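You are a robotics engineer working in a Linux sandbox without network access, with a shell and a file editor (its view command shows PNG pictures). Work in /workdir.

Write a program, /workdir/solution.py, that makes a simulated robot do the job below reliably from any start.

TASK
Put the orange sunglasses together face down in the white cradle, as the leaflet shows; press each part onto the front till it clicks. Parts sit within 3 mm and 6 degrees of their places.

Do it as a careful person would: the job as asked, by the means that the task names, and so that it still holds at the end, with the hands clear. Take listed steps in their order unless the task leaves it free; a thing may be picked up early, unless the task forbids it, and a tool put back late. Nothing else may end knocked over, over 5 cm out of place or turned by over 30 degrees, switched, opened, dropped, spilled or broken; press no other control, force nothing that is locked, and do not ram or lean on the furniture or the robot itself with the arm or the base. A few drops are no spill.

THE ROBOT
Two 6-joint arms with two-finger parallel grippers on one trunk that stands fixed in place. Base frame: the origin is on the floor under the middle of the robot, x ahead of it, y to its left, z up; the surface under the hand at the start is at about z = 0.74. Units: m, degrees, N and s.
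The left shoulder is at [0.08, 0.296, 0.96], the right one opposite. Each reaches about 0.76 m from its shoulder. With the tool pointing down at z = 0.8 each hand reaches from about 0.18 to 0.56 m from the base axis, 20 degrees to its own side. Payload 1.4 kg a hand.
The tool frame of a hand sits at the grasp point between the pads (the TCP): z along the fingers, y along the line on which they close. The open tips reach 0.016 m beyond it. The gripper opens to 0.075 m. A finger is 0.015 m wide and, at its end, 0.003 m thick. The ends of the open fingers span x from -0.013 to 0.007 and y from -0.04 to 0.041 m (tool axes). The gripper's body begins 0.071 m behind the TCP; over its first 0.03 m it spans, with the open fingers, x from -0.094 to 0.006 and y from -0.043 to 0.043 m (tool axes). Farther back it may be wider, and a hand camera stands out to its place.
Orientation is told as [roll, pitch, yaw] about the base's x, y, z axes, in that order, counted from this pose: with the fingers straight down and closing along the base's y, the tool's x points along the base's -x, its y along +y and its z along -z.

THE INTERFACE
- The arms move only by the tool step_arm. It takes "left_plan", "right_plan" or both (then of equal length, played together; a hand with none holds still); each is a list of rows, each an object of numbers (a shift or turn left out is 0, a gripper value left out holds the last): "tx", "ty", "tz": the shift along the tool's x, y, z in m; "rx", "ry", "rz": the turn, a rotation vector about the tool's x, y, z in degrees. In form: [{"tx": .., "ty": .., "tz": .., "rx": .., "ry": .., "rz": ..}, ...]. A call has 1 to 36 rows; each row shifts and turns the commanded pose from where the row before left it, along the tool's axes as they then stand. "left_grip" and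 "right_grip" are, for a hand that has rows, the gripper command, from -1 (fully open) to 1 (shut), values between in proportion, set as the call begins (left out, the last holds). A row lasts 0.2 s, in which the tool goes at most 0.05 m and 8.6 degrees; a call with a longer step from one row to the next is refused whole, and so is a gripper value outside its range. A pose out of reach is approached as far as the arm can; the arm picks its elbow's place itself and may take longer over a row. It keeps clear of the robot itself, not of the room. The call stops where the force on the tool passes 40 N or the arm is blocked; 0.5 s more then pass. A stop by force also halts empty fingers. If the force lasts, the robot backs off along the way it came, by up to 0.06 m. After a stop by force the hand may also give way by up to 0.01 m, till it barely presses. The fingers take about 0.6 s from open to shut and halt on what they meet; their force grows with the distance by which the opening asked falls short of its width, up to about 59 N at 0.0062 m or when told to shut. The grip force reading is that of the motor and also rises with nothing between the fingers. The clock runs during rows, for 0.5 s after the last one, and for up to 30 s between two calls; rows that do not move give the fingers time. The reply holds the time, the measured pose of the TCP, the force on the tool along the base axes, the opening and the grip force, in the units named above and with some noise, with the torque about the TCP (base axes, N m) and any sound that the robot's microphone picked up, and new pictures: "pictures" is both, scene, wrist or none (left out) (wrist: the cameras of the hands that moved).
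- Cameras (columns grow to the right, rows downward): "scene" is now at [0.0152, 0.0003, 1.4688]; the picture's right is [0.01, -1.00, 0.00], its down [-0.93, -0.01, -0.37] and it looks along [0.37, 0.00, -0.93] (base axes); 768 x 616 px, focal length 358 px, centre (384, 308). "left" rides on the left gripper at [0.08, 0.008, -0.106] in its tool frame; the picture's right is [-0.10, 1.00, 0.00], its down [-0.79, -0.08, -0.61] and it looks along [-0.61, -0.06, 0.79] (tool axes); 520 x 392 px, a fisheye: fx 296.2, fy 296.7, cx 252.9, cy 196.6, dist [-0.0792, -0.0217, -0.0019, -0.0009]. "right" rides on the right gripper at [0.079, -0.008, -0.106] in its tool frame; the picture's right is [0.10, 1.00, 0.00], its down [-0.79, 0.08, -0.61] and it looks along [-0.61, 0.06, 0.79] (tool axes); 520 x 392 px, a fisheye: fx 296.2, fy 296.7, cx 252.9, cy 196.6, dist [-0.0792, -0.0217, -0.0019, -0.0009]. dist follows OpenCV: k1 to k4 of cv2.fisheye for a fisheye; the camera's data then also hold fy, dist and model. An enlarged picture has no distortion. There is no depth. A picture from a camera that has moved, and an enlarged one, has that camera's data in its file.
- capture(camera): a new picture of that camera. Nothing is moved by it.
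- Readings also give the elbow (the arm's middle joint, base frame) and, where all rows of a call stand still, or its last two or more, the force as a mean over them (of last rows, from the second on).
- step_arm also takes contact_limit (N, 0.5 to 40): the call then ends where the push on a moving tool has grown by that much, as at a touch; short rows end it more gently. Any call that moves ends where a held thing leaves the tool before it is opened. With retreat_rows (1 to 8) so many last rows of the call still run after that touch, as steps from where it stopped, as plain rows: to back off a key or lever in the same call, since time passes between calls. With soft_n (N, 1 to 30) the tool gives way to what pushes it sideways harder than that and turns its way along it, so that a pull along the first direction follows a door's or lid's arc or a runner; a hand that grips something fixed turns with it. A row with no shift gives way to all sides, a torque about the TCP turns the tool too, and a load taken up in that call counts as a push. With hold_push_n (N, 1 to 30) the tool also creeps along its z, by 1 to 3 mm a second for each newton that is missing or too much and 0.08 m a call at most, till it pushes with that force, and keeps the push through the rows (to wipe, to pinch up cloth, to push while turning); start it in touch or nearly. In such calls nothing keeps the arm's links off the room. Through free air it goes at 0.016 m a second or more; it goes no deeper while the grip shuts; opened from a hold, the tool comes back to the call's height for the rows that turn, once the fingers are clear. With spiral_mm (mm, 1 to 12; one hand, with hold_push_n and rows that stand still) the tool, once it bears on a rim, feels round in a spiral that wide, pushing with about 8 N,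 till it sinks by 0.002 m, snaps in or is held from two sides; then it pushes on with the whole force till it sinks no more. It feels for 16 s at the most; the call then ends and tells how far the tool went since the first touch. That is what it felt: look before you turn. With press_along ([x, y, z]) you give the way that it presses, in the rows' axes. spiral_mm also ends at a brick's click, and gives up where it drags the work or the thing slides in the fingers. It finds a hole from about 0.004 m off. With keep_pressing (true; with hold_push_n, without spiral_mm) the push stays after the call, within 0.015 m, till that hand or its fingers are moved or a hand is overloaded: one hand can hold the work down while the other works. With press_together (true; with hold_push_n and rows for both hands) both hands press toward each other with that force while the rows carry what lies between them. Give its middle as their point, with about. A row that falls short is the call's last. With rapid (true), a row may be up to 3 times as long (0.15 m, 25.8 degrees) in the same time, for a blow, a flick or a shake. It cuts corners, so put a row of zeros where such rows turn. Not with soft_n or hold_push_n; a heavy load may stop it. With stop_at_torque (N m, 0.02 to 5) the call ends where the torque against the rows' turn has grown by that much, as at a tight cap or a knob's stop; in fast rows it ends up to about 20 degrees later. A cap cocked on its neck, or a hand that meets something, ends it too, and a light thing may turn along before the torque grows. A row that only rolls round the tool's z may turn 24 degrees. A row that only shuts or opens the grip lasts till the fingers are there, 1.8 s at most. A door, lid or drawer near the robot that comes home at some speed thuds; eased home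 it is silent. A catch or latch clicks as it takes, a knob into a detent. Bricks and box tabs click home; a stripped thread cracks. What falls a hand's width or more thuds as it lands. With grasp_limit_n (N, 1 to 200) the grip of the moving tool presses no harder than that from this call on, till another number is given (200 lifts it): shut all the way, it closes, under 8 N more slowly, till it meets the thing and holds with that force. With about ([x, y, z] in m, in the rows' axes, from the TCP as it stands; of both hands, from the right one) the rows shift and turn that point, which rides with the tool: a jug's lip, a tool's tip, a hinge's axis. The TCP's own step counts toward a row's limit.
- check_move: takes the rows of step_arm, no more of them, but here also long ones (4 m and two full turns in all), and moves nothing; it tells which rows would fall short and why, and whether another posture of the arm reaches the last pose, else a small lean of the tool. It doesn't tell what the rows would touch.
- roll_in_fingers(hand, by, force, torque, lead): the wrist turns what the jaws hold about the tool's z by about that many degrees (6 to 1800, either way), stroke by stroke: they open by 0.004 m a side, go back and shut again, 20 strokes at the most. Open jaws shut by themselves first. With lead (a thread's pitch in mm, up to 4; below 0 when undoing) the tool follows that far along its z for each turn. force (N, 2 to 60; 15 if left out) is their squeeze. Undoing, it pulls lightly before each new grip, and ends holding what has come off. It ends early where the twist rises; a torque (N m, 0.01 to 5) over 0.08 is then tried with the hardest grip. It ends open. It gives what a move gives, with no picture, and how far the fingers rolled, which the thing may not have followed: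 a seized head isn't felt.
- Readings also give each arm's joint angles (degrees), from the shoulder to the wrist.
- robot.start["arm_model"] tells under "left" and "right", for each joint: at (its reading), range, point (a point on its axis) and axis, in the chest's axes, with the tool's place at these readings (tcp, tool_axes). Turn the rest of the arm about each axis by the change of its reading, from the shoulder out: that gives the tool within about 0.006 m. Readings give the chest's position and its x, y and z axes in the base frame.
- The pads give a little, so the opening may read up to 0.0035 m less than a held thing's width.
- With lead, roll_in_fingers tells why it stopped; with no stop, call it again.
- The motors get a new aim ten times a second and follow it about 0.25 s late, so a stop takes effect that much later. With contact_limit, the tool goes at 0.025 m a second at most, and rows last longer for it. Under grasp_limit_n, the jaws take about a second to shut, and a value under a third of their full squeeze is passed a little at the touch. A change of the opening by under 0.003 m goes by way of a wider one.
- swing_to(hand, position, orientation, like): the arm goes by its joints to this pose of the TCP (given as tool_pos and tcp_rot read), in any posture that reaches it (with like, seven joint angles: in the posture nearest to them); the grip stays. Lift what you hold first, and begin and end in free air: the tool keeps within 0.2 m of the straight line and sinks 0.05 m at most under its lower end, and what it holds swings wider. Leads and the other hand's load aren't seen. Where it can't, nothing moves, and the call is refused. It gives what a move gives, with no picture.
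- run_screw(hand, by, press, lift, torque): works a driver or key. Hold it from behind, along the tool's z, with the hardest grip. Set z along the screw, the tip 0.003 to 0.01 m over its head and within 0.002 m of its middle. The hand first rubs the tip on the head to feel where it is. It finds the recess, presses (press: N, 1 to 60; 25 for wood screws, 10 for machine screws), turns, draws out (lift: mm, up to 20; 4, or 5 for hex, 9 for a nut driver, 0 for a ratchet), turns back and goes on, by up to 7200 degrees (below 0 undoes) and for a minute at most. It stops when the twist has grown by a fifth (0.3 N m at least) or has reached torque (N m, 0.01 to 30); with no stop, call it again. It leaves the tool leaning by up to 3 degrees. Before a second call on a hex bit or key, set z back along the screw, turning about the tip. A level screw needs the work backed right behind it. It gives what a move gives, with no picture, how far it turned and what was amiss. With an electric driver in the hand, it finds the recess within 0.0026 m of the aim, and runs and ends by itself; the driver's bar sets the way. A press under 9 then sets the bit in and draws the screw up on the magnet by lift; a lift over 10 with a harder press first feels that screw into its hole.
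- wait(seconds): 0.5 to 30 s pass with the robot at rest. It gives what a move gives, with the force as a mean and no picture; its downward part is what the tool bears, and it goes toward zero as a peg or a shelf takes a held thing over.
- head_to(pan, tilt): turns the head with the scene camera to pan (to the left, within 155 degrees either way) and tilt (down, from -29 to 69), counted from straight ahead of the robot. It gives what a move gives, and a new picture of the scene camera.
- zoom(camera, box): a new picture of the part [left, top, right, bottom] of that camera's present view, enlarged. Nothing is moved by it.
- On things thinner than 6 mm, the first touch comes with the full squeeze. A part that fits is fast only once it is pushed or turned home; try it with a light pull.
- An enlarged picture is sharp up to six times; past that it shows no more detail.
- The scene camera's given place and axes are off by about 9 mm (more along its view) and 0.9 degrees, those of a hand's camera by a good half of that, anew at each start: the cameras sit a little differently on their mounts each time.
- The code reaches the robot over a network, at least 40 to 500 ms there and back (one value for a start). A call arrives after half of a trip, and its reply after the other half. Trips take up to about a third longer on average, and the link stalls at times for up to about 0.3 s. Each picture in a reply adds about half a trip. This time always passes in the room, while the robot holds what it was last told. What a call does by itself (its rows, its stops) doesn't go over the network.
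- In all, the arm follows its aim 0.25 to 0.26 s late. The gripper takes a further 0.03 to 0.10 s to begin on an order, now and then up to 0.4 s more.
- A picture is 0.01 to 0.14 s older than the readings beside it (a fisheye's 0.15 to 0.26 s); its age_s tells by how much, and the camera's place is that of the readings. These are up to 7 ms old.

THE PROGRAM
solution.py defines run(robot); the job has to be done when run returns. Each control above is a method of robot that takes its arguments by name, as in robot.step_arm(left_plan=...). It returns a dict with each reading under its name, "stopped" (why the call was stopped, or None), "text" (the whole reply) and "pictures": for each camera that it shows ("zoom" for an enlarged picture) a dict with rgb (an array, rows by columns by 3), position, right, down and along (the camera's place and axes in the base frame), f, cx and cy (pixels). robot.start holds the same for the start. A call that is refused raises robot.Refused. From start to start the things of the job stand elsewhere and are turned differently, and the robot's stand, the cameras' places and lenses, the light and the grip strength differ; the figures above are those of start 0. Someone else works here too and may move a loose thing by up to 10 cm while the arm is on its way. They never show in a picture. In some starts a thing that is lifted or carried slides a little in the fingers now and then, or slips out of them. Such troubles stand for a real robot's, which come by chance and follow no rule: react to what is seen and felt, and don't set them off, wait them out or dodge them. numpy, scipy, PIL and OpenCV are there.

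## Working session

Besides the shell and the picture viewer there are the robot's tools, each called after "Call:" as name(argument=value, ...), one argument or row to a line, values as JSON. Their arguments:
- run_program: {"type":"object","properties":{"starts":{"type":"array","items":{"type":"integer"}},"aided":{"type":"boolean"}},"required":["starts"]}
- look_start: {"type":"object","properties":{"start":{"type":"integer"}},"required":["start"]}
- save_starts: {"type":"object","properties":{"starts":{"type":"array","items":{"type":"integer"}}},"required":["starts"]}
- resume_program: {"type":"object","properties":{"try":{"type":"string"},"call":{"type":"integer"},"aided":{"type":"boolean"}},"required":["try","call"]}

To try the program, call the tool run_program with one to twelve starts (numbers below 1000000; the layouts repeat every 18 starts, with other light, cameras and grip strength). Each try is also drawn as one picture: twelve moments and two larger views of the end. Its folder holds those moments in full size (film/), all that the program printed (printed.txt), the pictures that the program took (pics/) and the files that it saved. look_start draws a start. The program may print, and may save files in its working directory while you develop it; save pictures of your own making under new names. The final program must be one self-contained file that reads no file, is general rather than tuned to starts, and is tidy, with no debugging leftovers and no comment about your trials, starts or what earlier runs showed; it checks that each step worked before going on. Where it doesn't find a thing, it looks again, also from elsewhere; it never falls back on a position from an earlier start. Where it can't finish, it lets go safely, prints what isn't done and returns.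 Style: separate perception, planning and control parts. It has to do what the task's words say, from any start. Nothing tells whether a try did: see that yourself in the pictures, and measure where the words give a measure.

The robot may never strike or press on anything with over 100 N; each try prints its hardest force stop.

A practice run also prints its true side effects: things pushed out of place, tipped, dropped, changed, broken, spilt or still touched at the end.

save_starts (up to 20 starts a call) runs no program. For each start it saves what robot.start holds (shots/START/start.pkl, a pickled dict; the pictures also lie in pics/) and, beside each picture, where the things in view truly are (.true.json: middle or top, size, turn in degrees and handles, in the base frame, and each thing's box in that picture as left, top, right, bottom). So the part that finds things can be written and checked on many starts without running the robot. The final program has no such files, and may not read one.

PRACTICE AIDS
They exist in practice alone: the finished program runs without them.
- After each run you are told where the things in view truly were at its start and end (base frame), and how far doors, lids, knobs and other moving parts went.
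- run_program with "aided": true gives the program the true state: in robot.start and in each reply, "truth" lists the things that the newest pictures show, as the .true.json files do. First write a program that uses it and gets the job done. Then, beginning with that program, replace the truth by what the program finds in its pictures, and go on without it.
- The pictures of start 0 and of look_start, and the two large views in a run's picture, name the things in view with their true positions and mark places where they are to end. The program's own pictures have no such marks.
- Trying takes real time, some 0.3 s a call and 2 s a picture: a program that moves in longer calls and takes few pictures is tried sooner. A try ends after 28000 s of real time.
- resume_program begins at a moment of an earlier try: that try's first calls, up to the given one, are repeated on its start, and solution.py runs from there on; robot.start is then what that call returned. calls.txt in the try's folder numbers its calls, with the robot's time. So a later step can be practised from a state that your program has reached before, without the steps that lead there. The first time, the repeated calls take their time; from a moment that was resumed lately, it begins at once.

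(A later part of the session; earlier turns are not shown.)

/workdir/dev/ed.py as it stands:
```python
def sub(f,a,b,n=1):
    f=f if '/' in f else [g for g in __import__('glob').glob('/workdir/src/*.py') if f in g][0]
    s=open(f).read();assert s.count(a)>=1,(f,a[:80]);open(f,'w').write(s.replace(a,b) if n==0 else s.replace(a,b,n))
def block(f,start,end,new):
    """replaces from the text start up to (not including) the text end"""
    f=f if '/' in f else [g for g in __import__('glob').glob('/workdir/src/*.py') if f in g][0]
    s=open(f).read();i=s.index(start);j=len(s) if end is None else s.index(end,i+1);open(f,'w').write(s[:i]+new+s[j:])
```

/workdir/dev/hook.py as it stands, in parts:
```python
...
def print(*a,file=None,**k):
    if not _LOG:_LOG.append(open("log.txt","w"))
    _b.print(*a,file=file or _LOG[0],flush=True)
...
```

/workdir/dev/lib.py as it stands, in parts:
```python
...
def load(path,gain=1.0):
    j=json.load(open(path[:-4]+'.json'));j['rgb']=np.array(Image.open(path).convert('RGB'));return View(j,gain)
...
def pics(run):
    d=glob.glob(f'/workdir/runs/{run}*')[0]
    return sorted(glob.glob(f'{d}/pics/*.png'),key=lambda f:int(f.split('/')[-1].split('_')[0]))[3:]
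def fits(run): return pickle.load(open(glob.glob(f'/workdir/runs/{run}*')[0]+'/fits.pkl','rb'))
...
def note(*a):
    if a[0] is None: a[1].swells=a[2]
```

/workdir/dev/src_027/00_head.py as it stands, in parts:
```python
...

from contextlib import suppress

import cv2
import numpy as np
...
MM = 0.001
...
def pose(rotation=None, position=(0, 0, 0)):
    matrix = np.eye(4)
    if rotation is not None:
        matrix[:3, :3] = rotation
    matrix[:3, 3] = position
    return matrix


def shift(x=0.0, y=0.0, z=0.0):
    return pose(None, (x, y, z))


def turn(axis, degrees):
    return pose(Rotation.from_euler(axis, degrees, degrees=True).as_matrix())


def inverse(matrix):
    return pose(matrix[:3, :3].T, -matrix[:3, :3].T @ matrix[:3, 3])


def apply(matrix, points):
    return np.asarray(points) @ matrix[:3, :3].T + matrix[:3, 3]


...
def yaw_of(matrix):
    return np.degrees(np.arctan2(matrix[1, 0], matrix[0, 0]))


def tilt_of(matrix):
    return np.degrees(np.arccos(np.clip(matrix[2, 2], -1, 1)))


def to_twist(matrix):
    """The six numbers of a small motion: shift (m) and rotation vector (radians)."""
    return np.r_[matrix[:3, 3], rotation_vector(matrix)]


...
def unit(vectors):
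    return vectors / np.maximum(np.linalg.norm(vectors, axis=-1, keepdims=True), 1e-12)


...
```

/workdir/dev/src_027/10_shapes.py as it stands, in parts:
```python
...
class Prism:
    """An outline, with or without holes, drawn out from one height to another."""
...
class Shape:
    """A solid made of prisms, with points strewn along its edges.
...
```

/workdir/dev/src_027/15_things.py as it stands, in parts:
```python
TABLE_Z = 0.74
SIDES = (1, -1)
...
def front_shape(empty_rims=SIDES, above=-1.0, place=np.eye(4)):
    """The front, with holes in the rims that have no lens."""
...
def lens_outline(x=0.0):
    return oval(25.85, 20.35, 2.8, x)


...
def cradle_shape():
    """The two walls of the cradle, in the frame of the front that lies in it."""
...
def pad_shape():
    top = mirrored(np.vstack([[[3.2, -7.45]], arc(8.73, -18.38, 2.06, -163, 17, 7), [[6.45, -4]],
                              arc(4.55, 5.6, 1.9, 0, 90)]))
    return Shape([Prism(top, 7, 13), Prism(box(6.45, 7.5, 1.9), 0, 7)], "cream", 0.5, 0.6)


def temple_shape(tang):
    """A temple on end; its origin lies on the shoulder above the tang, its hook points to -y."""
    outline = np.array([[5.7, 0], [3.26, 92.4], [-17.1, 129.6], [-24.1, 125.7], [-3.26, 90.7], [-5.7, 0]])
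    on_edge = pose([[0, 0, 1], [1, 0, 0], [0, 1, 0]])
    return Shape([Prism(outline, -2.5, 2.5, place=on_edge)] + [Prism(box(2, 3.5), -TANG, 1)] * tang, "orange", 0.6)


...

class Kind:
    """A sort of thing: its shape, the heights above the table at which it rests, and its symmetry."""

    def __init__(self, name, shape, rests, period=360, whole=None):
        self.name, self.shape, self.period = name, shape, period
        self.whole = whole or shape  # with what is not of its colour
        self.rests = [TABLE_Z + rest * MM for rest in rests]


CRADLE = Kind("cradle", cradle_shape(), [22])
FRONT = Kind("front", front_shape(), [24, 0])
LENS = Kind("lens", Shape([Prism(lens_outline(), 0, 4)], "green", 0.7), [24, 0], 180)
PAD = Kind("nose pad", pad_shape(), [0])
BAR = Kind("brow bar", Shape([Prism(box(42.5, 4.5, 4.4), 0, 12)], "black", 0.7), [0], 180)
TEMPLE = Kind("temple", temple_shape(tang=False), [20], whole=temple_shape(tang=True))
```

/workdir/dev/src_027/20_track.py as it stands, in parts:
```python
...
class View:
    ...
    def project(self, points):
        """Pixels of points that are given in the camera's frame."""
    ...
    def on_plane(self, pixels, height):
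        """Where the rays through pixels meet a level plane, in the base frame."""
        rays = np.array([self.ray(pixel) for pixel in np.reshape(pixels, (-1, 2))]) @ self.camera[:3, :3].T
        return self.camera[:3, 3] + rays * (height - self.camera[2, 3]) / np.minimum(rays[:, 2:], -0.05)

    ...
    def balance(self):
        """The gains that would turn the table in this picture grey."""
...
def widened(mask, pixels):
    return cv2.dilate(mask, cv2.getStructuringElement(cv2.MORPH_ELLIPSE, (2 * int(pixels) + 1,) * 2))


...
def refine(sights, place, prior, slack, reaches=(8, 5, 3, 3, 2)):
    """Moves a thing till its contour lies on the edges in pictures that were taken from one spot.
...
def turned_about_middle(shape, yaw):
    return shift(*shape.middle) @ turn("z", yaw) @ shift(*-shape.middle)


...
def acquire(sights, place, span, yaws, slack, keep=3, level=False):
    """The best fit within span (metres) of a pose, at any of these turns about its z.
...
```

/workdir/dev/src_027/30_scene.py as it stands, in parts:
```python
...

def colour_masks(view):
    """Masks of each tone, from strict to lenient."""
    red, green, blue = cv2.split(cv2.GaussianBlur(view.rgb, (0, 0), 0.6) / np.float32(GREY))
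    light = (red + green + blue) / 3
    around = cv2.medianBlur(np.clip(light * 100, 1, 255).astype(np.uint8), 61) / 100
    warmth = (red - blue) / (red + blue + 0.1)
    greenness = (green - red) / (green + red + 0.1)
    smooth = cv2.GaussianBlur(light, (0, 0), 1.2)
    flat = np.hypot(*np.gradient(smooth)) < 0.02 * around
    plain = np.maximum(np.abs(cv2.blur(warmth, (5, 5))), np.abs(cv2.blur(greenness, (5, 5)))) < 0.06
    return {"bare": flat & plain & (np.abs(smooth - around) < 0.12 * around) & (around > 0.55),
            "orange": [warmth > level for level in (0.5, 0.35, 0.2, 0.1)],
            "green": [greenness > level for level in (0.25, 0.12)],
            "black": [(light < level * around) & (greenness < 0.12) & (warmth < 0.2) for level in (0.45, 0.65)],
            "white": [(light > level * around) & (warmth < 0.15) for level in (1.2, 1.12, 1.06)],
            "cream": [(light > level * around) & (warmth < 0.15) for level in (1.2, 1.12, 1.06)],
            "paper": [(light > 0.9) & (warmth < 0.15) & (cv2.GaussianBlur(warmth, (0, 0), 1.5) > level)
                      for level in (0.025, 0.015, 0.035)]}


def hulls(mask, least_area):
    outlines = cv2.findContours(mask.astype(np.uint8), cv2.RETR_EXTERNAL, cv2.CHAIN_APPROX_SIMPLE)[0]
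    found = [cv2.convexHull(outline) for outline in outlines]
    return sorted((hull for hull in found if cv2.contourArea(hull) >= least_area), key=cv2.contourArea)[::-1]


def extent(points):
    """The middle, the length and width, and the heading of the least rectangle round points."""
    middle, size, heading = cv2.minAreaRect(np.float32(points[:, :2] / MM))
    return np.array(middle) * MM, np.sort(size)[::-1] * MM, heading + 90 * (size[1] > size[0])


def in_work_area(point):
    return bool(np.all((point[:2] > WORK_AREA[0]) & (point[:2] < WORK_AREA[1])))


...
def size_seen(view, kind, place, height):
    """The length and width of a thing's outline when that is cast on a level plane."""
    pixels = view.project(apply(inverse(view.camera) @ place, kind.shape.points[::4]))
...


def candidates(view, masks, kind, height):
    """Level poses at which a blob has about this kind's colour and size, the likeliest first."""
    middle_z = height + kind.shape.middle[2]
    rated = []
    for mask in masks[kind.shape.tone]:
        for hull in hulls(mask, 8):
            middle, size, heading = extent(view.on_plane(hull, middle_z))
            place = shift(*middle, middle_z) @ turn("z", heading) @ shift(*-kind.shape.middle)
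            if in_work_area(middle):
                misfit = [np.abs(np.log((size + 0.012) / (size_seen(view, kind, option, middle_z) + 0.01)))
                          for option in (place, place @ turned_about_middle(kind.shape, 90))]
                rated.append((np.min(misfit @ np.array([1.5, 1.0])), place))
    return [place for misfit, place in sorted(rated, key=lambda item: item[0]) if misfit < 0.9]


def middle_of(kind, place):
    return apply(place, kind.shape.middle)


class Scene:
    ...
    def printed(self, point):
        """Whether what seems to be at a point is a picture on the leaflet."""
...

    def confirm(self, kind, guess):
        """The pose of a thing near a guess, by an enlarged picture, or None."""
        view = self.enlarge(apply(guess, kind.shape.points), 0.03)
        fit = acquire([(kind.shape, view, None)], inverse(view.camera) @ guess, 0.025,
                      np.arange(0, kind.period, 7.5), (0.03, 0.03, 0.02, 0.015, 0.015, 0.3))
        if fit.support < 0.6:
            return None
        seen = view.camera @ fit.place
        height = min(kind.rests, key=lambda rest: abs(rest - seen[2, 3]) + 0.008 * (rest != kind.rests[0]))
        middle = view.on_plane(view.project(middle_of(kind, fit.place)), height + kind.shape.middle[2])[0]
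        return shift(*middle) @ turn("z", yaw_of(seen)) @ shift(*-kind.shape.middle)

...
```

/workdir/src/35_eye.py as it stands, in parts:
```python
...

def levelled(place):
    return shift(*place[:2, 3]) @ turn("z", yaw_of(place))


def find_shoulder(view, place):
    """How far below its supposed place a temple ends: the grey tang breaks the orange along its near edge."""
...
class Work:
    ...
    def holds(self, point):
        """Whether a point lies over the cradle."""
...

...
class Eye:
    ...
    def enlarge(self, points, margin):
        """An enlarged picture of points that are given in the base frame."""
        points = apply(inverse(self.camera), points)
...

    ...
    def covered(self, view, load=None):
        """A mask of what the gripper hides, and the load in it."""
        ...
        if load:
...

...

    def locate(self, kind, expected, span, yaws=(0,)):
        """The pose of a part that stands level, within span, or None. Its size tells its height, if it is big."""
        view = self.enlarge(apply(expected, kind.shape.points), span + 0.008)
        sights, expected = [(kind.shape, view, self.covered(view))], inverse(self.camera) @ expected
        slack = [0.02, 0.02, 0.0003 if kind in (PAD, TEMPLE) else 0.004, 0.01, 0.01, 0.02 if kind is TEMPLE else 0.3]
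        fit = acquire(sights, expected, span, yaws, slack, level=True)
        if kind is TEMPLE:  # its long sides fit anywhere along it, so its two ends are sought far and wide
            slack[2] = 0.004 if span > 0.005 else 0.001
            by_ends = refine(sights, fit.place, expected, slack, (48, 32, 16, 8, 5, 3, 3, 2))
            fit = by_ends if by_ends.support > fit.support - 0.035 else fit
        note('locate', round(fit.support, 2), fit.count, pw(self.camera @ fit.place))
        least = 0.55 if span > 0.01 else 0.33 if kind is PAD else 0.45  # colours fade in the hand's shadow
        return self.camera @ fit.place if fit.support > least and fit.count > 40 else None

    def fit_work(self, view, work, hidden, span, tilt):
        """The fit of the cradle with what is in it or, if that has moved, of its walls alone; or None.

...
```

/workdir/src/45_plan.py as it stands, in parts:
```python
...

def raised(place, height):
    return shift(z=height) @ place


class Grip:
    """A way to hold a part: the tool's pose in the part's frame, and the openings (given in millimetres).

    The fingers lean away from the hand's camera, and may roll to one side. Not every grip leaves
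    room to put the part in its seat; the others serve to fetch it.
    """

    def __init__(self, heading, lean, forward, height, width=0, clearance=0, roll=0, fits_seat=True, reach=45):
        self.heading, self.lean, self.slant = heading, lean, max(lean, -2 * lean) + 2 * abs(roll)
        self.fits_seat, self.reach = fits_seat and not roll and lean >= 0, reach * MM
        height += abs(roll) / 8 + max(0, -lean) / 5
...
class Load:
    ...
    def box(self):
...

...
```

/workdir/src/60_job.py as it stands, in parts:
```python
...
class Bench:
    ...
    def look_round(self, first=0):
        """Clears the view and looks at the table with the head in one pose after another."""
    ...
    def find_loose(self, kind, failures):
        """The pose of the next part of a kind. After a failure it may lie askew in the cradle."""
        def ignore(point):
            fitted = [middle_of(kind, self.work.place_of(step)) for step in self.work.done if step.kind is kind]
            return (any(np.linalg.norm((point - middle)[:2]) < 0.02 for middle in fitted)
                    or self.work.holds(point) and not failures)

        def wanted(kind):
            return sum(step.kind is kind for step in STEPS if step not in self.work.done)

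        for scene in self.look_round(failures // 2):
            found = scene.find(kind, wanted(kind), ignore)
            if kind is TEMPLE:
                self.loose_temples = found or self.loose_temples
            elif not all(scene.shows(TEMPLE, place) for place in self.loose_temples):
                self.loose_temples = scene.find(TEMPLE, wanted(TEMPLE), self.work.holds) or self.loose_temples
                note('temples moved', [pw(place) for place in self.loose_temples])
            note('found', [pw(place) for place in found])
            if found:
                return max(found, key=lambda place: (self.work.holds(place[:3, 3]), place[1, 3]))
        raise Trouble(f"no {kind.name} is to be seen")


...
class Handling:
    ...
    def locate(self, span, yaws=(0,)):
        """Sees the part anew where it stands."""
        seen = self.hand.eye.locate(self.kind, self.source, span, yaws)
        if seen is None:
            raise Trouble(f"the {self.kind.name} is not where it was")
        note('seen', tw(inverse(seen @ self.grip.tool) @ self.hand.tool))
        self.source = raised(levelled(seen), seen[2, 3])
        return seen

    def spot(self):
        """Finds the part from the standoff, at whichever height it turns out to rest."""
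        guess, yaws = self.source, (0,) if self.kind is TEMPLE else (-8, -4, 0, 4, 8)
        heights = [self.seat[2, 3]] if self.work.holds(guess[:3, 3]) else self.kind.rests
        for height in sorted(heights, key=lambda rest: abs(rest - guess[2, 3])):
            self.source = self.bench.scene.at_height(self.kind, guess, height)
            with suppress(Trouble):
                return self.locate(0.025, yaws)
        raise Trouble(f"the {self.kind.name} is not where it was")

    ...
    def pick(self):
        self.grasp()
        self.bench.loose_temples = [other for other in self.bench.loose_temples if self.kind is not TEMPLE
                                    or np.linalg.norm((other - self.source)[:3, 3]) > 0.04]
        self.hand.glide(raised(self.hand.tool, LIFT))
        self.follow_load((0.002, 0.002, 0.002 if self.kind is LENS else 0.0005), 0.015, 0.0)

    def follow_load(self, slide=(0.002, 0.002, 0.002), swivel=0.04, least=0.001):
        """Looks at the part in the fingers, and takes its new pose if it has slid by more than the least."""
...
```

```bash
cd /workdir && cat > /tmp/e4.py <<'EOF'
exec(open('/workdir/dev/ed.py').read())
# --- kinds
block('15_things.py','class Kind:',None,'''class Kind:
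    """A sort of thing: its shape, the heights above the table at which it rests, its symmetry,
    and how far it is apt to lean when it has been dropped or jolted."""

    def __init__(self, name, shape, rests, period=360, tilt=0, whole=None):
        self.name, self.shape, self.period, self.tilt = name, shape, period, tilt
        self.whole = whole or shape  # with what is not of its colour
        self.rests = [TABLE_Z + rest * MM for rest in rests]


CRADLE = Kind("cradle", cradle_shape(), [22])
FRONT = Kind("front", front_shape(), [24, 0], tilt=14)
LENS = Kind("lens", Shape([Prism(lens_outline(), 0, 4)], "green", 0.7), [24, 0], 180, 16)
PAD = Kind("nose pad", pad_shape(), [0])
BAR = Kind("brow bar", Shape([Prism(box(42.5, 4.5, 4.4), 0, 12)], "black", 0.7), [0], 180, 14)
TEMPLE = Kind("temple", temple_shape(tang=False), [20], tilt=5, whole=temple_shape(tang=True))
''')
open('/workdir/src/20_track.py','a').write('''

def acquire_part(kind, sights, place, span, yaws, slack, level=False):
    """As acquire; but if a part fits poorly as it is thought to lie, it is tried tilted every way."""
    best = acquire(sights, place, span, yaws, slack, level=level)
    if kind.tilt and 0.15 < best.support < 0.8:
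        middle, needed = shift(*kind.shape.middle), max(0.62, best.support + 0.12)
        slack = np.r_[slack[:2], slack[2] * kind.tilt / 5, [np.radians(kind.tilt)] * 2, slack[5]]
        for axis, side in product("xy", SIDES):
            tilted = place @ middle @ turn(axis, side * kind.tilt) @ inverse(middle)
            fit = acquire(sights, tilted, span, yaws, slack, keep=2)
            best, needed = (fit, fit.support) if fit.support > needed else (best, needed)
    return best
''')
sub('00_head.py','from contextlib import suppress\n','from contextlib import suppress\nfrom itertools import product\n')
sub('00_head.py','def to_twist(','''def raised(place, height):
    return shift(z=height) @ place


def levelled(place):
    """A pose's shadow on the plane z = 0."""
    return shift(*place[:2, 3]) @ turn("z", yaw_of(place))


def is_tilted(place):
    return tilt_of(place) > 3.5


def to_twist(''')
sub('45_plan.py','''def raised(place, height):
    return shift(z=height) @ place


''','')
sub('35_eye.py','''def levelled(place):
    return shift(*place[:2, 3]) @ turn("z", yaw_of(place))


''','')
# --- scene
sub('30_scene.py','''def colour_masks(view):''','''def without_big_blobs(mask):
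    """What is left of a mask once its broad patches are cut out; it parts small things from big neighbours."""
    filled = np.zeros(mask.shape, np.uint8)
    outlines = cv2.findContours(np.uint8(mask), cv2.RETR_EXTERNAL, cv2.CHAIN_APPROX_SIMPLE)[0]
    cv2.drawContours(filled, outlines, -1, 1, -1)
    broad = widened(1 - widened(1 - filled, 7), 8)
    return mask & (broad == 0)


def colour_masks(view):''')
sub('30_scene.py','''    return {"bare":''','''    white = [(light > level * around) & (warmth < 0.15) for level in (1.2, 1.12, 1.06)]
    return {"bare":''')
block('30_scene.py','            "white": [','            "paper"','''            "white": white,
            "cream": [without_big_blobs(mask) for mask in white],
''')
block('30_scene.py','    for mask in masks[kind.shape.tone]:','def middle_of','''    for mask in masks[kind.shape.tone]:
        for hull in hulls(mask, 8):
            middle, size, heading = extent(view.on_plane(hull, middle_z))
            place = shift(*middle, middle_z) @ turn("z", heading) @ shift(*-kind.shape.middle)
            if in_work_area(middle):
                misfit = min(np.abs(np.log((size + 0.012) / (size_seen(view, kind, option, middle_z) + 0.01))) @ [1.5, 1]
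                             for option in (place, place @ turned_about_middle(kind.shape, 90)))
                if misfit < 0.9:
                    rated.append((misfit + 2 * max(0.0, 0.4 - bare_share(masks, hull)), place))
    return [place for _, place in sorted(rated, key=lambda item: item[0])]


''')
sub('30_scene.py','def candidates(','''def bare_share(masks, hull, margin=22):
    """How much bare table there is round an outline."""
    left, top, width, height = cv2.boundingRect(hull)
    return masks["bare"][max(0, top - margin):top + height + margin, max(0, left - margin):left + width + margin].mean()


def candidates(''')
block('30_scene.py','    def confirm(',None,'''    def in_line(self, point, others):
        """Whether any of the others is seen in nearly the same direction as a point."""
        camera = self.view.camera[:3, 3]
        return any(np.linalg.norm(np.cross(unit(point - camera), other - camera)) < 0.02 for other in others)

    def confirm(self, kind, guess):
        """The pose of a thing near a guess, by an enlarged picture, or None."""
        view = self.enlarge(apply(guess, kind.shape.points), 0.03)
        fit = acquire_part(kind, [(kind.shape, view, None)], inverse(view.camera) @ guess, 0.025,
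                           np.arange(0, kind.period, 7.5), (0.03, 0.03, 0.02, 0.015, 0.015, 0.3))
        if fit.support < 0.6:
            return None
        seen = view.camera @ fit.place
        if is_tilted(seen):
            height = np.mean(kind.rests) + 0.006 * (kind is BAR)
        else:
            height = min(kind.rests, key=lambda rest: abs(rest - seen[2, 3]) + 0.008 * (rest != kind.rests[0]))
            seen = levelled(seen)
        middle = view.on_plane(view.project(middle_of(kind, fit.place)), height + kind.shape.middle[2])[0]
        return pose(seen[:3, :3], middle) @ shift(*-kind.shape.middle)

    def find(self, kind, count=1, ignore=lambda point: False, spare_tries=4):
        """The poses of up to so many things of a kind."""
        found, tried = [], []
        for guess in candidates(self.view, self.masks, kind, kind.rests[0]):
            middle = middle_of(kind, guess)
            if len(found) == count or len(tried) >= count + spare_tries:
                break
            if self.printed(middle) or ignore(middle) or self.in_line(middle, tried):
                continue
            tried.append(middle)
            place = self.confirm(kind, guess)
            if place is not None:
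                middle = middle_of(kind, place)
                if not ignore(middle) and not self.in_line(middle, [middle_of(kind, other) for other in found]):
                    found.append(place)
        return found
''')
# --- eye
block('35_eye.py','    def locate(self, kind','        note(\'locate\'','''    def locate(self, kind, expected, span, yaws=(0,)):
        """The pose of a loose part within span of where it is expected, or None. A big one's size tells its height."""
        view = self.enlarge(apply(expected, kind.shape.points), span + 0.008)
        tilt = np.radians(kind.tilt / 3) if is_tilted(expected) else 0.01
        slack = [0.02, 0.02, 0.0003 if kind in (PAD, TEMPLE) else 0.004, tilt, tilt, 0.02 if kind is TEMPLE else 0.3]
        sights, expected = [(kind.shape, view, self.covered(view))], inverse(self.camera) @ expected
        if span > 0.01:
            fit = acquire_part(kind, sights, expected, span, yaws, slack, level=True)
        else:
            fit = acquire(sights, expected, span, yaws, slack, level=True)
        if kind is TEMPLE:  # its long sides fit anywhere along it, so its two ends are sought far and wide
            slack[2] = 0.004 if span > 0.005 else 0.001
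            prior = pose(fit.place[:3, :3], expected[:3, 3]) if is_tilted(self.camera @ fit.place) else expected
            by_ends = refine(sights, fit.place, prior, slack, (48, 32, 16, 8, 5, 3, 3, 2))
            fit = by_ends if by_ends.support > fit.support - 0.035 else fit
''')
# --- job
sub('60_job.py','''        self.source = raised(levelled(seen), seen[2, 3])
        return seen''','''        self.source = seen if is_tilted(seen) else raised(levelled(seen), seen[2, 3])
        return seen''')
sub('60_job.py','''        heights = [self.seat[2, 3]] if self.work.holds(guess[:3, 3]) else self.kind.rests
''','''        heights = [self.seat[2, 3]] if self.work.holds(guess[:3, 3]) else self.kind.rests
        heights = heights + [guess[2, 3]] * int(is_tilted(guess))
''')
sub('60_job.py','''        self.follow_load((0.002, 0.002, 0.002 if self.kind is LENS else 0.0005), 0.015, 0.0)''','''        if is_tilted(self.source):
            self.follow_load(swivel=0.1, least=0.0)
        else:
            self.follow_load((0.002, 0.002, 0.002 if self.kind is LENS else 0.0005), 0.015, 0.0)''')
sub('60_job.py','''            return (any(np.linalg.norm((point - middle)[:2]) < 0.02 for middle in fitted)
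                    or self.work.holds(point) and not failures)''','''            return self.scene.in_line(point, fitted) or self.work.holds(point) and not failures''')
sub('60_job.py','''        for scene in self.look_round(failures // 2):
            found = scene.find(kind, wanted(kind), ignore)''','''        for looks, scene in enumerate(self.look_round(failures // 2)):
            found = scene.find(kind, wanted(kind), ignore, 4 + 2 * looks)''')
EOF
python3 /tmp/e4.py; cat > dev/t24.py <<'EOF'
exec(open('/workdir/dev/lib.py').read())
import re,time
def pw(M): return f"({M[0,3]*1e3:.1f},{M[1,3]*1e3:.1f},{M[2,3]*1e3:.1f} yaw {yaw_of(M):.1f} tilt {tilt_of(M):.1f})"
for run,kind,idx in (('029_start31',TEMPLE,(326,329,332,342,345)),('029_start32',FRONT,(20,21,23,25,27,29)),('029_start31',LENS,(91,97))):
    F=fits(run);P=pics(run)
    for i in idx:
        f=F[i];v=load(P[int(f['tags'][0][1:])],f['gain'][0]);t=time.time()
        fit=acquire_part(kind,[(kind.shape,v,None)],f['prior'],0.025,np.arange(0,kind.period,7.5),f['slack'])
        print(run,i,round(f['support'],2),round(fit.support,2),pw(v.camera@fit.place),np.round((v.camera@fit.place)[:3,2],2),round(time.time()-t,1))
P=pics('029_start34')
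for p in (59,65,71,77,83):
    v=load(P[p]);v=load(P[p],v.balance());m=colour_masks(v)
    print([np.round(middle_of(PAD,c)[:2],3).tolist() for c in candidates(v,m,PAD,0.74)[:6]])
EOF
python3 dev/t24.py
```

```text
029_start31 326 0.64 0.99 (478.5,-237.0,752.0 yaw -108.6 tilt 5.7) [0.04 0.09 0.99] 1.1
029_start31 329 0.64 0.99 (478.6,-237.1,751.9 yaw -108.6 tilt 5.7) [0.04 0.09 0.99] 1.0
029_start31 332 0.55 0.87 (478.5,-238.4,748.6 yaw -108.8 tilt 5.7) [0.04 0.09 0.99] 1.1
029_start31 342 0.65 0.99 (479.5,-237.1,751.9 yaw -108.2 tilt 5.8) [0.04 0.09 0.99] 1.1
029_start31 345 0.66 0.86 (478.5,-238.4,748.4 yaw -109.0 tilt 5.7) [0.04 0.09 1.  ] 1.1
029_start32 20 0.25 0.25 (277.9,299.5,776.0 yaw 123.6 tilt 0.0) [-0.  0.  1.] 2.0
029_start32 21 0.5 0.88 (399.5,355.3,736.4 yaw -90.5 tilt 14.3) [-0.1  -0.23  0.97] 2.1
029_start32 23 0.52 0.92 (401.0,350.6,735.7 yaw -90.3 tilt 14.4) [-0.1  -0.23  0.97] 2.1
029_start32 25 0.48 0.9 (401.6,360.2,736.7 yaw -90.5 tilt 14.8) [-0.1  -0.23  0.97] 2.3
029_start32 27 0.25 0.25 (281.2,298.8,777.1 yaw 123.5 tilt 0.0) [0. 0. 1.] 2.0
029_start32 29 0.52 0.88 (397.2,356.2,737.1 yaw -90.4 tilt 14.4) [-0.1  -0.23  0.97] 1.9
029_start31 91 0.96 0.96 (355.8,108.8,738.7 yaw -101.3 tilt 0.2) [-0.  0.  1.] 0.1
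029_start31 97 1.0 1.0 (376.3,104.1,738.6 yaw 70.9 tilt 0.2) [-0.  0.  1.] 0.1
[[0.475, 0.146], [0.85, 0.365], [0.473, 0.146], [0.345, 0.399], [0.343, -0.324], [0.474, 0.146]]
[[0.471, 0.141], [0.468, 0.145], [0.469, 0.142], [0.19, 0.441], [0.472, -0.505], [0.402, -0.045]]
[[0.477, 0.152], [0.476, 0.152], [0.476, 0.153], [0.343, -0.167], [0.223, 0.275], [0.487, 0.443]]
[[0.467, 0.148], [0.467, 0.151], [0.466, 0.151], [0.843, 0.375], [0.337, -0.323], [0.341, 0.403]]
[[0.347, -0.327], [0.403, -0.038], [0.476, 0.145], [0.475, 0.148], [0.841, 0.359], [0.33, 0.085]]
```

```bash
cd /workdir && ./build.sh && wc -l src/*.py solution.py && cat build.sh && cat dev/hook.py
```

```text
2116 solution.py
    86 src/00_head.py
   122 src/10_shapes.py
    98 src/15_things.py
   243 src/20_track.py
   202 src/30_scene.py
   212 src/35_eye.py
    88 src/40_chain.py
   284 src/45_plan.py
   203 src/50_hand.py
   515 src/60_job.py
  2116 solution.py
  4169 total
#!/bin/bash
# usage: build.sh [experiment.py] | build.sh final
cd /workdir
if [ "$1" = final ]; then cat src/*.py > solution.py
elif [ -n "$1" ]; then cat src/[0-8]*.py "$1" dev/hook.py > solution.py
else cat src/*.py dev/hook.py > solution.py; fi
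python3 -m py_compile solution.py && wc -l solution.py

# ---------------------------------------------------------------- development only
import pickle as _pk, time as _tm, traceback as _tb
from PIL import Image as _Im
_FITS=[];_N=[0];_T0=[0]
def tw(M): return np.round(to_twist(M)*[1e3,1e3,1e3,57.3,57.3,57.3],1)
def pw(M): return f"({M[0,3]*1e3:.1f},{M[1,3]*1e3:.1f},{M[2,3]*1e3:.1f} yaw {yaw_of(M):.1f} tilt {tilt_of(M):.1f})"
class _Proxy:
    def __init__(s,r): s._r=r;s.start=r.start;s.Refused=r.Refused;s.truth=r.start.get('truth');s.log=open('trace.txt','w')
    def __getattr__(s,n):
        f=getattr(s._r,n)
        def g(**k):
            r=f(**k);_N[0]+=1
            for c,p in (r.get('pictures') or {}).items(): p['tag']=f'p{_T0[0]}';_T0[0]+=1
            if r.get('truth'): s.truth=r['truth']
            if n not in('zoom','capture','head_to','check_move'):
                sd='left' if 'left_plan' in k else 'right'
                extra=[l for l in r['text'].split('\n') if not l.startswith(('left_','right_','time_s','chest','head','truth','left joints','right joints'))]
                print(_N[0],n,sd,{a:(len(b) if a.endswith('plan') else np.round(b,2).tolist()) for a,b in k.items()},'t',r['time_s'],r.get(sd+'_tool_pos'),r.get(sd+'_ft_force'),r.get(sd+'_opening'),r.get(sd+'_grip_force'),r['stopped'],extra,file=s.log,flush=True)
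            return r
        return g
_vi=View.__init__
def _vinit(s,p,*a): _vi(s,p,*a);s.gain=a[0] if a else 1.0;s.tag=p.get('tag','000')
View.__init__=_vinit
_refine=refine;_acquire=acquire;_depth=[0]
def _record(sights,fit,prior,slack):
    ims=[]
    for v in {id(x[1]):x[1] for x in sights}.values():
        im=np.clip(v.rgb,0,255).astype(np.uint8).copy()
        for sh,vv,h in sights:
            if vv is v:
                px,_=v.project_edges(*sh.contour_points(fit.place,sh.contour(v,fit.place,h)))
                for u in px: cv2.circle(im,tuple(np.round(u*8).astype(int)),6,(0,255,255),-1,cv2.LINE_AA,3)
        cv2.putText(im,f'{len(_FITS)} {v.tag} {fit.support:.2f} {fit.count} {np.round(getattr(fit,"swells",np.zeros(1))*1e3,2)}',(4,24),0,.8,(255,255,0),2);ims.append(im)
    w=sum(i.shape[1] for i in ims);out=np.zeros((max(i.shape[0] for i in ims),w,3),np.uint8);x=0
    for i in ims: out[:i.shape[0],x:x+i.shape[1]]=i;x+=i.shape[1]
    _Im.fromarray(out).save(f'fit_{len(_FITS):03d}.jpg',quality=88)
    _FITS.append(dict(tags=[x[1].tag for x in sights],tones=[x[0].tone for x in sights],gain=[x[1].gain for x in sights],place=fit.place,prior=prior,slack=slack,swells=getattr(fit,"swells",None),support=fit.support,count=fit.count,hidden=[None if x[2] is None else np.packbits(x[2]>0) for x in sights]))
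def refine(sights,place,prior,slack,*a,**k):
    f=_refine(sights,place,prior,slack,*a,**k)
    if not _depth[0]:_record(sights,f,prior,slack)
    return f
def acquire(sights,place,span,yaws,slack,*a,**k):
    _depth[0]+=1
    try: f=_acquire(sights,place,span,yaws,slack,*a,**k)
    finally:_depth[0]-=1
    _record(sights,f,place,slack);return f
_run=run
def run(robot):
    try: _run(_Proxy(robot))
    except Exception: print(_tb.format_exc());_b.print(_tb.format_exc()[-200:])
    finally: _pk.dump(_FITS,open('fits.pkl','wb'))
    if robot.start.get('truth'):
        for t in robot.head_to(pan=0,tilt=57)['truth']:
            if t['name'] in('frame front','sun lens','nose pad','brow bar','temple arm'): print('END',t['name'],t['centre'],t['yaw'],t['tilt'])
import builtins as _b
_LOG=[]
def print(*a,file=None,**k):
    if not _LOG:_LOG.append(open("log.txt","w"))
    _b.print(*a,file=file or _LOG[0],flush=True)
def note(*a):
    if a[0] is None: a[1].swells=a[2];return
    print(f'[{_N[0]} f{len(_FITS)-1} p{_T0[0]-1}]',*a)
```

```bash
cd /workdir && cat src/00_head.py src/10_shapes.py src/15_things.py
```

```text
"""Assembles the orange sunglasses in the white cradle, in the order of the leaflet."""

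from contextlib import suppress
from itertools import product

import cv2
import numpy as np
from scipy.spatial.transform import Rotation

MM = 0.001
UP = np.array([0.0, 0.0, 1.0])


# ======================================================================================
# Geometry: poses are 4 x 4 matrices, lengths metres, angles degrees
# ======================================================================================

def pose(rotation=None, position=(0, 0, 0)):
    matrix = np.eye(4)
    if rotation is not None:
        matrix[:3, :3] = rotation
    matrix[:3, 3] = position
    return matrix


def shift(x=0.0, y=0.0, z=0.0):
    return pose(None, (x, y, z))


def turn(axis, degrees):
    return pose(Rotation.from_euler(axis, degrees, degrees=True).as_matrix())


def inverse(matrix):
    return pose(matrix[:3, :3].T, -matrix[:3, :3].T @ matrix[:3, 3])


def apply(matrix, points):
    return np.asarray(points) @ matrix[:3, :3].T + matrix[:3, 3]


def rotation_vector(matrix):
    return Rotation.from_matrix(matrix[:3, :3]).as_rotvec()


def angle_of(matrix):
    return np.degrees(np.linalg.norm(rotation_vector(matrix)))


def yaw_of(matrix):
    return np.degrees(np.arctan2(matrix[1, 0], matrix[0, 0]))


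def tilt_of(matrix):
    return np.degrees(np.arccos(np.clip(matrix[2, 2], -1, 1)))


def raised(place, height):
    return shift(z=height) @ place


def levelled(place):
    """A pose's shadow on the plane z = 0."""
    return shift(*place[:2, 3]) @ turn("z", yaw_of(place))


def is_tilted(place):
    return tilt_of(place) > 3.5


def to_twist(matrix):
    """The six numbers of a small motion: shift (m) and rotation vector (radians)."""
    return np.r_[matrix[:3, 3], rotation_vector(matrix)]


def from_twist(twist):
    return pose(Rotation.from_rotvec(twist[3:]).as_matrix(), twist[:3])


def unit(vectors):
    return vectors / np.maximum(np.linalg.norm(vectors, axis=-1, keepdims=True), 1e-12)


def wrap(degrees, period=360.0):
    return (degrees + period / 2) % period - period / 2


# ======================================================================================
# Perception: shapes of the things (outlines in millimetres, counter-clockwise)
# ======================================================================================

def oval(half_x, half_y, power, x=0.0, y=0.0, count=40):
    """A superellipse."""
    angle = np.arange(count) * 2 * np.pi / count
    cos, sin = np.cos(angle), np.sin(angle)
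    return np.c_[x + half_x * np.sign(cos) * np.abs(cos) ** (2 / power),
                 y + half_y * np.sign(sin) * np.abs(sin) ** (2 / power)]


def grown(outline, by):
    """A smooth outline moved outward by a distance."""
    along = unit(np.roll(outline, -1, 0) - np.roll(outline, 1, 0))
    return outline + by * along[:, ::-1] * [1, -1]


def arc(x, y, radius, start, end, count=5):
    angle = np.radians(np.linspace(start, end, count))
    return np.c_[x + radius * np.cos(angle), y + radius * np.sin(angle)]


def box(half_x, half_y, radius=0.0, x=0.0, y=0.0):
    corners = [arc(x + sx * (half_x - radius), y + sy * (half_y - radius), radius,
                   90 * i, 90 * i + 90, 5 if radius else 1)
               for i, (sx, sy) in enumerate([(1, 1), (-1, 1), (-1, -1), (1, -1)])]
    return np.vstack(corners)


def mirrored(half):
    """A whole outline from its right half, given from the bottom to the top."""
    return np.vstack([half, half[::-1] * [-1, 1]])


class Prism:
    """An outline, with or without holes, drawn out from one height to another."""

    def __init__(self, outline, low, high, holes=(), top=None, place=np.eye(4)):
        def ring(flat, height):
            return apply(place, np.c_[flat, np.full(len(flat), height)] * MM)

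        self.axis = place[:3, 2]
        self.rings = [(ring(outline, low), ring(outline if top is None else top, high))]
        self.rings += [(ring(hole[::-1], low), ring(hole[::-1], high)) for hole in holes]

    def edges(self):
        """Yields the edges' starts and ends, the normals of their two faces, and if they bound a hole."""
        for number, (low, high) in enumerate(self.rings):
            next_low, next_high = np.roll(low, -1, 0), np.roll(high, -1, 0)
            wall = unit(np.cross(next_low - low, high - low))
            lid, inner = np.tile(self.axis, (len(low), 1)), np.full(len(low), number > 0)
            yield high, next_high, wall, lid, inner
            yield low, next_low, wall, -lid, inner
            yield low, high, wall, np.roll(wall, 1, 0), inner


class Shape:
    """A solid made of prisms, with points strewn along its edges.

    Its contour is the silhouette or, with lids_only, the rim of its top faces. Of a thing that
    is sunk into another, the outer edges count only above a height.
    """

    def __init__(self, prisms, tone, bevel=0.0, spacing=1.0, lids_only=False, above=-1.0):
        self.prisms, self.tone, self.lids_only = prisms, tone, lids_only
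        self.bevel = bevel * MM
        groups = [edge for prism in prisms
                  for i, edge in enumerate(prism.edges()) if i % 3 == 0 or not lids_only]
        start, end, first, second, inner = (np.concatenate(column) for column in zip(*groups))
        length = np.linalg.norm(end - start, axis=1)
        counts = np.maximum(1, np.round(length / (spacing * MM))).astype(int)
        index = np.repeat(np.arange(len(start)), counts)
        part = np.concatenate([(np.arange(n) + 0.5) / n for n in counts])[:, None]
        self.first, self.second = first[index], second[index]
        self.tangents = unit(end - start)[index]
        inward = (self.first + self.second) / (1.001 + np.sum(self.first * self.second, 1))[:, None]
        self.points = start[index] * (1 - part) + end[index] * part - self.bevel * inward
        self.exposed = inner[index] | (self.points[:, 2] > above * MM)
        self.middle = (self.points.min(0) + self.points.max(0)) / 2

    def draw(self, view, place, mask=None):
        """Fills the shape's silhouette into a mask; place is its pose in the camera's frame."""
        mask = np.zeros(view.size[::-1], np.uint8) if mask is None else mask
        for prism in self.prisms:
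            rings = [[np.round(np.clip(view.project(apply(place, ring)), -9e3, 9e3) * 8).astype(np.int32)
                      for ring in pair] for pair in prism.rings]
            for level in (1,) if self.lids_only else (0, 1):
                cv2.fillPoly(mask, [pair[level] for pair in rings], 1, shift=3)
            if not self.lids_only:
                for low, high in rings:
                    for wall in np.stack([low, np.roll(low, -1, 0), np.roll(high, -1, 0), high], 1):
                        cv2.fillConvexPoly(mask, wall, 1, shift=3)
        return mask

    def contour_points(self, place, chosen):
        """The chosen edge points in the camera's frame, with the contour's outward normals."""
        points = apply(place, self.points[chosen])
        outward = (self.first if self.lids_only else self.first + self.second)[chosen] @ place[:3, :3].T
        normals = unit(np.cross(self.tangents[chosen] @ place[:3, :3].T, points))
        normals *= np.sign(np.sum(normals * outward, 1))[:, None]
        return points + self.bevel * normals, normals

    def contour(self, view, place, hidden=None):
        """Indices of the edge points that lie on the contour and in sight."""
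        if self.lids_only:
            chosen = np.arange(len(self.points))
        else:
            sight = self.points - inverse(place)[:3, 3]
            grazed = np.sum(self.first * sight, 1) * np.sum(self.second * sight, 1) < 0
            chosen = np.flatnonzero(grazed & self.exposed)
        points, normals = self.contour_points(place, chosen)
        pixels, across = view.project_edges(points, normals)
        inside = view.contains(pixels, 4) & (points[:, 2] > 0.02)
        chosen, pixels, across = chosen[inside], pixels[inside], across[inside]
        reach = 2.2 + 0.5 * self.bevel * view.focal / points[inside, 2:]
        clear = view.lookup(self.draw(view, place), pixels + across * reach) == 0
        if hidden is not None:
            clear &= view.lookup(hidden, pixels) == 0
        return chosen[clear]



TABLE_Z = 0.74
SIDES = (1, -1)
LENS_X, WALL_Z, LEDGE_Z, FACE_Z, SOCKET_Z, PEG, TANG = 34.5, 2.0, 3.1, 5.1, 14.2, 5.8, 9.0
LEAFLET_WIDTH, LEAFLET_DEPTH, LEAFLET_HEIGHT = 0.42, 0.193, 0.265


def front_outline(margin=0.0):
    """The outline of the front; its origin lies between the lenses, its y points to the brow."""
    rim = oval(30.75 + margin, 25.36 + margin, 2.6, LENS_X)
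    end = [[64.9 + margin, 7.1 - margin], [73.5 + margin, 7.1 - margin],
           [73.5 + margin, 23 + margin], [66 + margin, 23 + margin]]
    return mirrored(np.vstack([[[3.5 - margin, 2.1 - margin]], rim[20:], rim[:1], end,
                               arc(59, 24.15, 7 + margin, 0, 90)]))


def socket_prisms(place):
    return [Prism(box(6.05, 7.95, 0, side * 67.45, 15.05), 0, SOCKET_Z, place=place) for side in SIDES]


def front_shape(empty_rims=SIDES, above=-1.0, place=np.eye(4)):
    """The front, with holes in the rims that have no lens."""
    solids = [(front_outline(), 0, FACE_Z, [oval(26.4, 20.9, 2.8, side * LENS_X) for side in empty_rims])]
    for side in empty_rims:
        solids.append((oval(27, 21.5, 2.8, side * LENS_X), 0, LEDGE_Z, [oval(24, 18.5, 2.9, side * LENS_X)]))
    for side in SIDES:
        solids.append((oval(1.8, 1.8, 2, side * 22, 26, 12), FACE_Z, FACE_Z + PEG))
    return Shape([Prism(*solid, place=place) for solid in solids] + socket_prisms(place), "orange", 0.7, above=above)


def lens_outline(x=0.0):
    return oval(25.85, 20.35, 2.8, x)


def glazing_shape(sides, place):
    """What stands out of the front of the lenses in it."""
    return Shape([Prism(lens_outline(side * LENS_X), FACE_Z - 0.4, LEDGE_Z + 4, place=place) for side in sides],
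                 "green", 0.7)


def cradle_shape():
    """The two walls of the cradle, in the frame of the front that lies in it."""
    slot, near, far = 18.1, -39.8, 46.0
    pocket = front_outline(1.09)
    pocket = pocket[:len(pocket) // 2]
    pocket = pocket[pocket[:, 0] > slot + 1]
    wall = np.vstack([[[slot, near]], arc(80, near + 7.9, 7.9, -90, 0), arc(80, far - 7.9, 7.9, 0, 90),
                      [[slot, far], [slot, pocket[-1, 1]]], pocket[::-1], [[slot, -23.0]]])
    return Shape([Prism(wall, 0, WALL_Z), Prism(wall[::-1] * [-1, 1], 0, WALL_Z)], "white", lids_only=True)


def pad_shape():
    top = mirrored(np.vstack([[[3.2, -7.45]], arc(8.73, -18.38, 2.06, -163, 17, 7), [[6.45, -4]],
                              arc(4.55, 5.6, 1.9, 0, 90)]))
    return Shape([Prism(top, 7, 13), Prism(box(6.45, 7.5, 1.9), 0, 7)], "cream", 0.5, 0.6)


def temple_shape(tang):
    """A temple on end; its origin lies on the shoulder above the tang, its hook points to -y."""
    outline = np.array([[5.7, 0], [3.26, 92.4], [-17.1, 129.6], [-24.1, 125.7], [-3.26, 90.7], [-5.7, 0]])
    on_edge = pose([[0, 0, 1], [1, 0, 0], [0, 1, 0]])
    return Shape([Prism(outline, -2.5, 2.5, place=on_edge)] + [Prism(box(2, 3.5), -TANG, 1)] * tang, "orange", 0.6)


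def finger_shape(opening, whole=False):
    """The fingertips in the tool's frame or, if whole, all of the gripper that its camera sees."""
    levels = [(-30, 1.37, 15.29), (-11.18, 0.21, 7.71), (16, 0, 2.85)]  # height, inner and outer face
    prisms = []
    if whole:
        levels.insert(0, (-58, 1.4, 30))
        prisms.append(Prism(box(53, 70, 0, -41), -100, -54))
    for side in SIDES:
        def section(z, inner, outer):
            far, inner, outer = -4.07 - 0.94 * (16 - z), opening / 2 / MM + inner, opening / 2 / MM + outer
            return np.array([[far, inner], [7, inner], [7, outer], [far, outer]])[::side] * [1, side]

        prisms += [Prism(section(*low), low[0], high[0], top=section(*high))
                   for low, high in zip(levels, levels[1:])]
    return Shape(prisms, "black", 0.1, 0.7)


class Kind:
    """A sort of thing: its shape, the heights above the table at which it rests, its symmetry,
    and how far it is apt to lean when it has been dropped or jolted."""

    def __init__(self, name, shape, rests, period=360, tilt=0, whole=None):
        self.name, self.shape, self.period, self.tilt = name, shape, period, tilt
        self.whole = whole or shape  # with what is not of its colour
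        self.rests = [TABLE_Z + rest * MM for rest in rests]


CRADLE = Kind("cradle", cradle_shape(), [22])
FRONT = Kind("front", front_shape(), [24, 0], tilt=14)
LENS = Kind("lens", Shape([Prism(lens_outline(), 0, 4)], "green", 0.7), [24, 0], 180, 16)
PAD = Kind("nose pad", pad_shape(), [0])
BAR = Kind("brow bar", Shape([Prism(box(42.5, 4.5, 4.4), 0, 12)], "black", 0.7), [0], 180, 14)
TEMPLE = Kind("temple", temple_shape(tang=False), [20], tilt=5, whole=temple_shape(tang=True))
```

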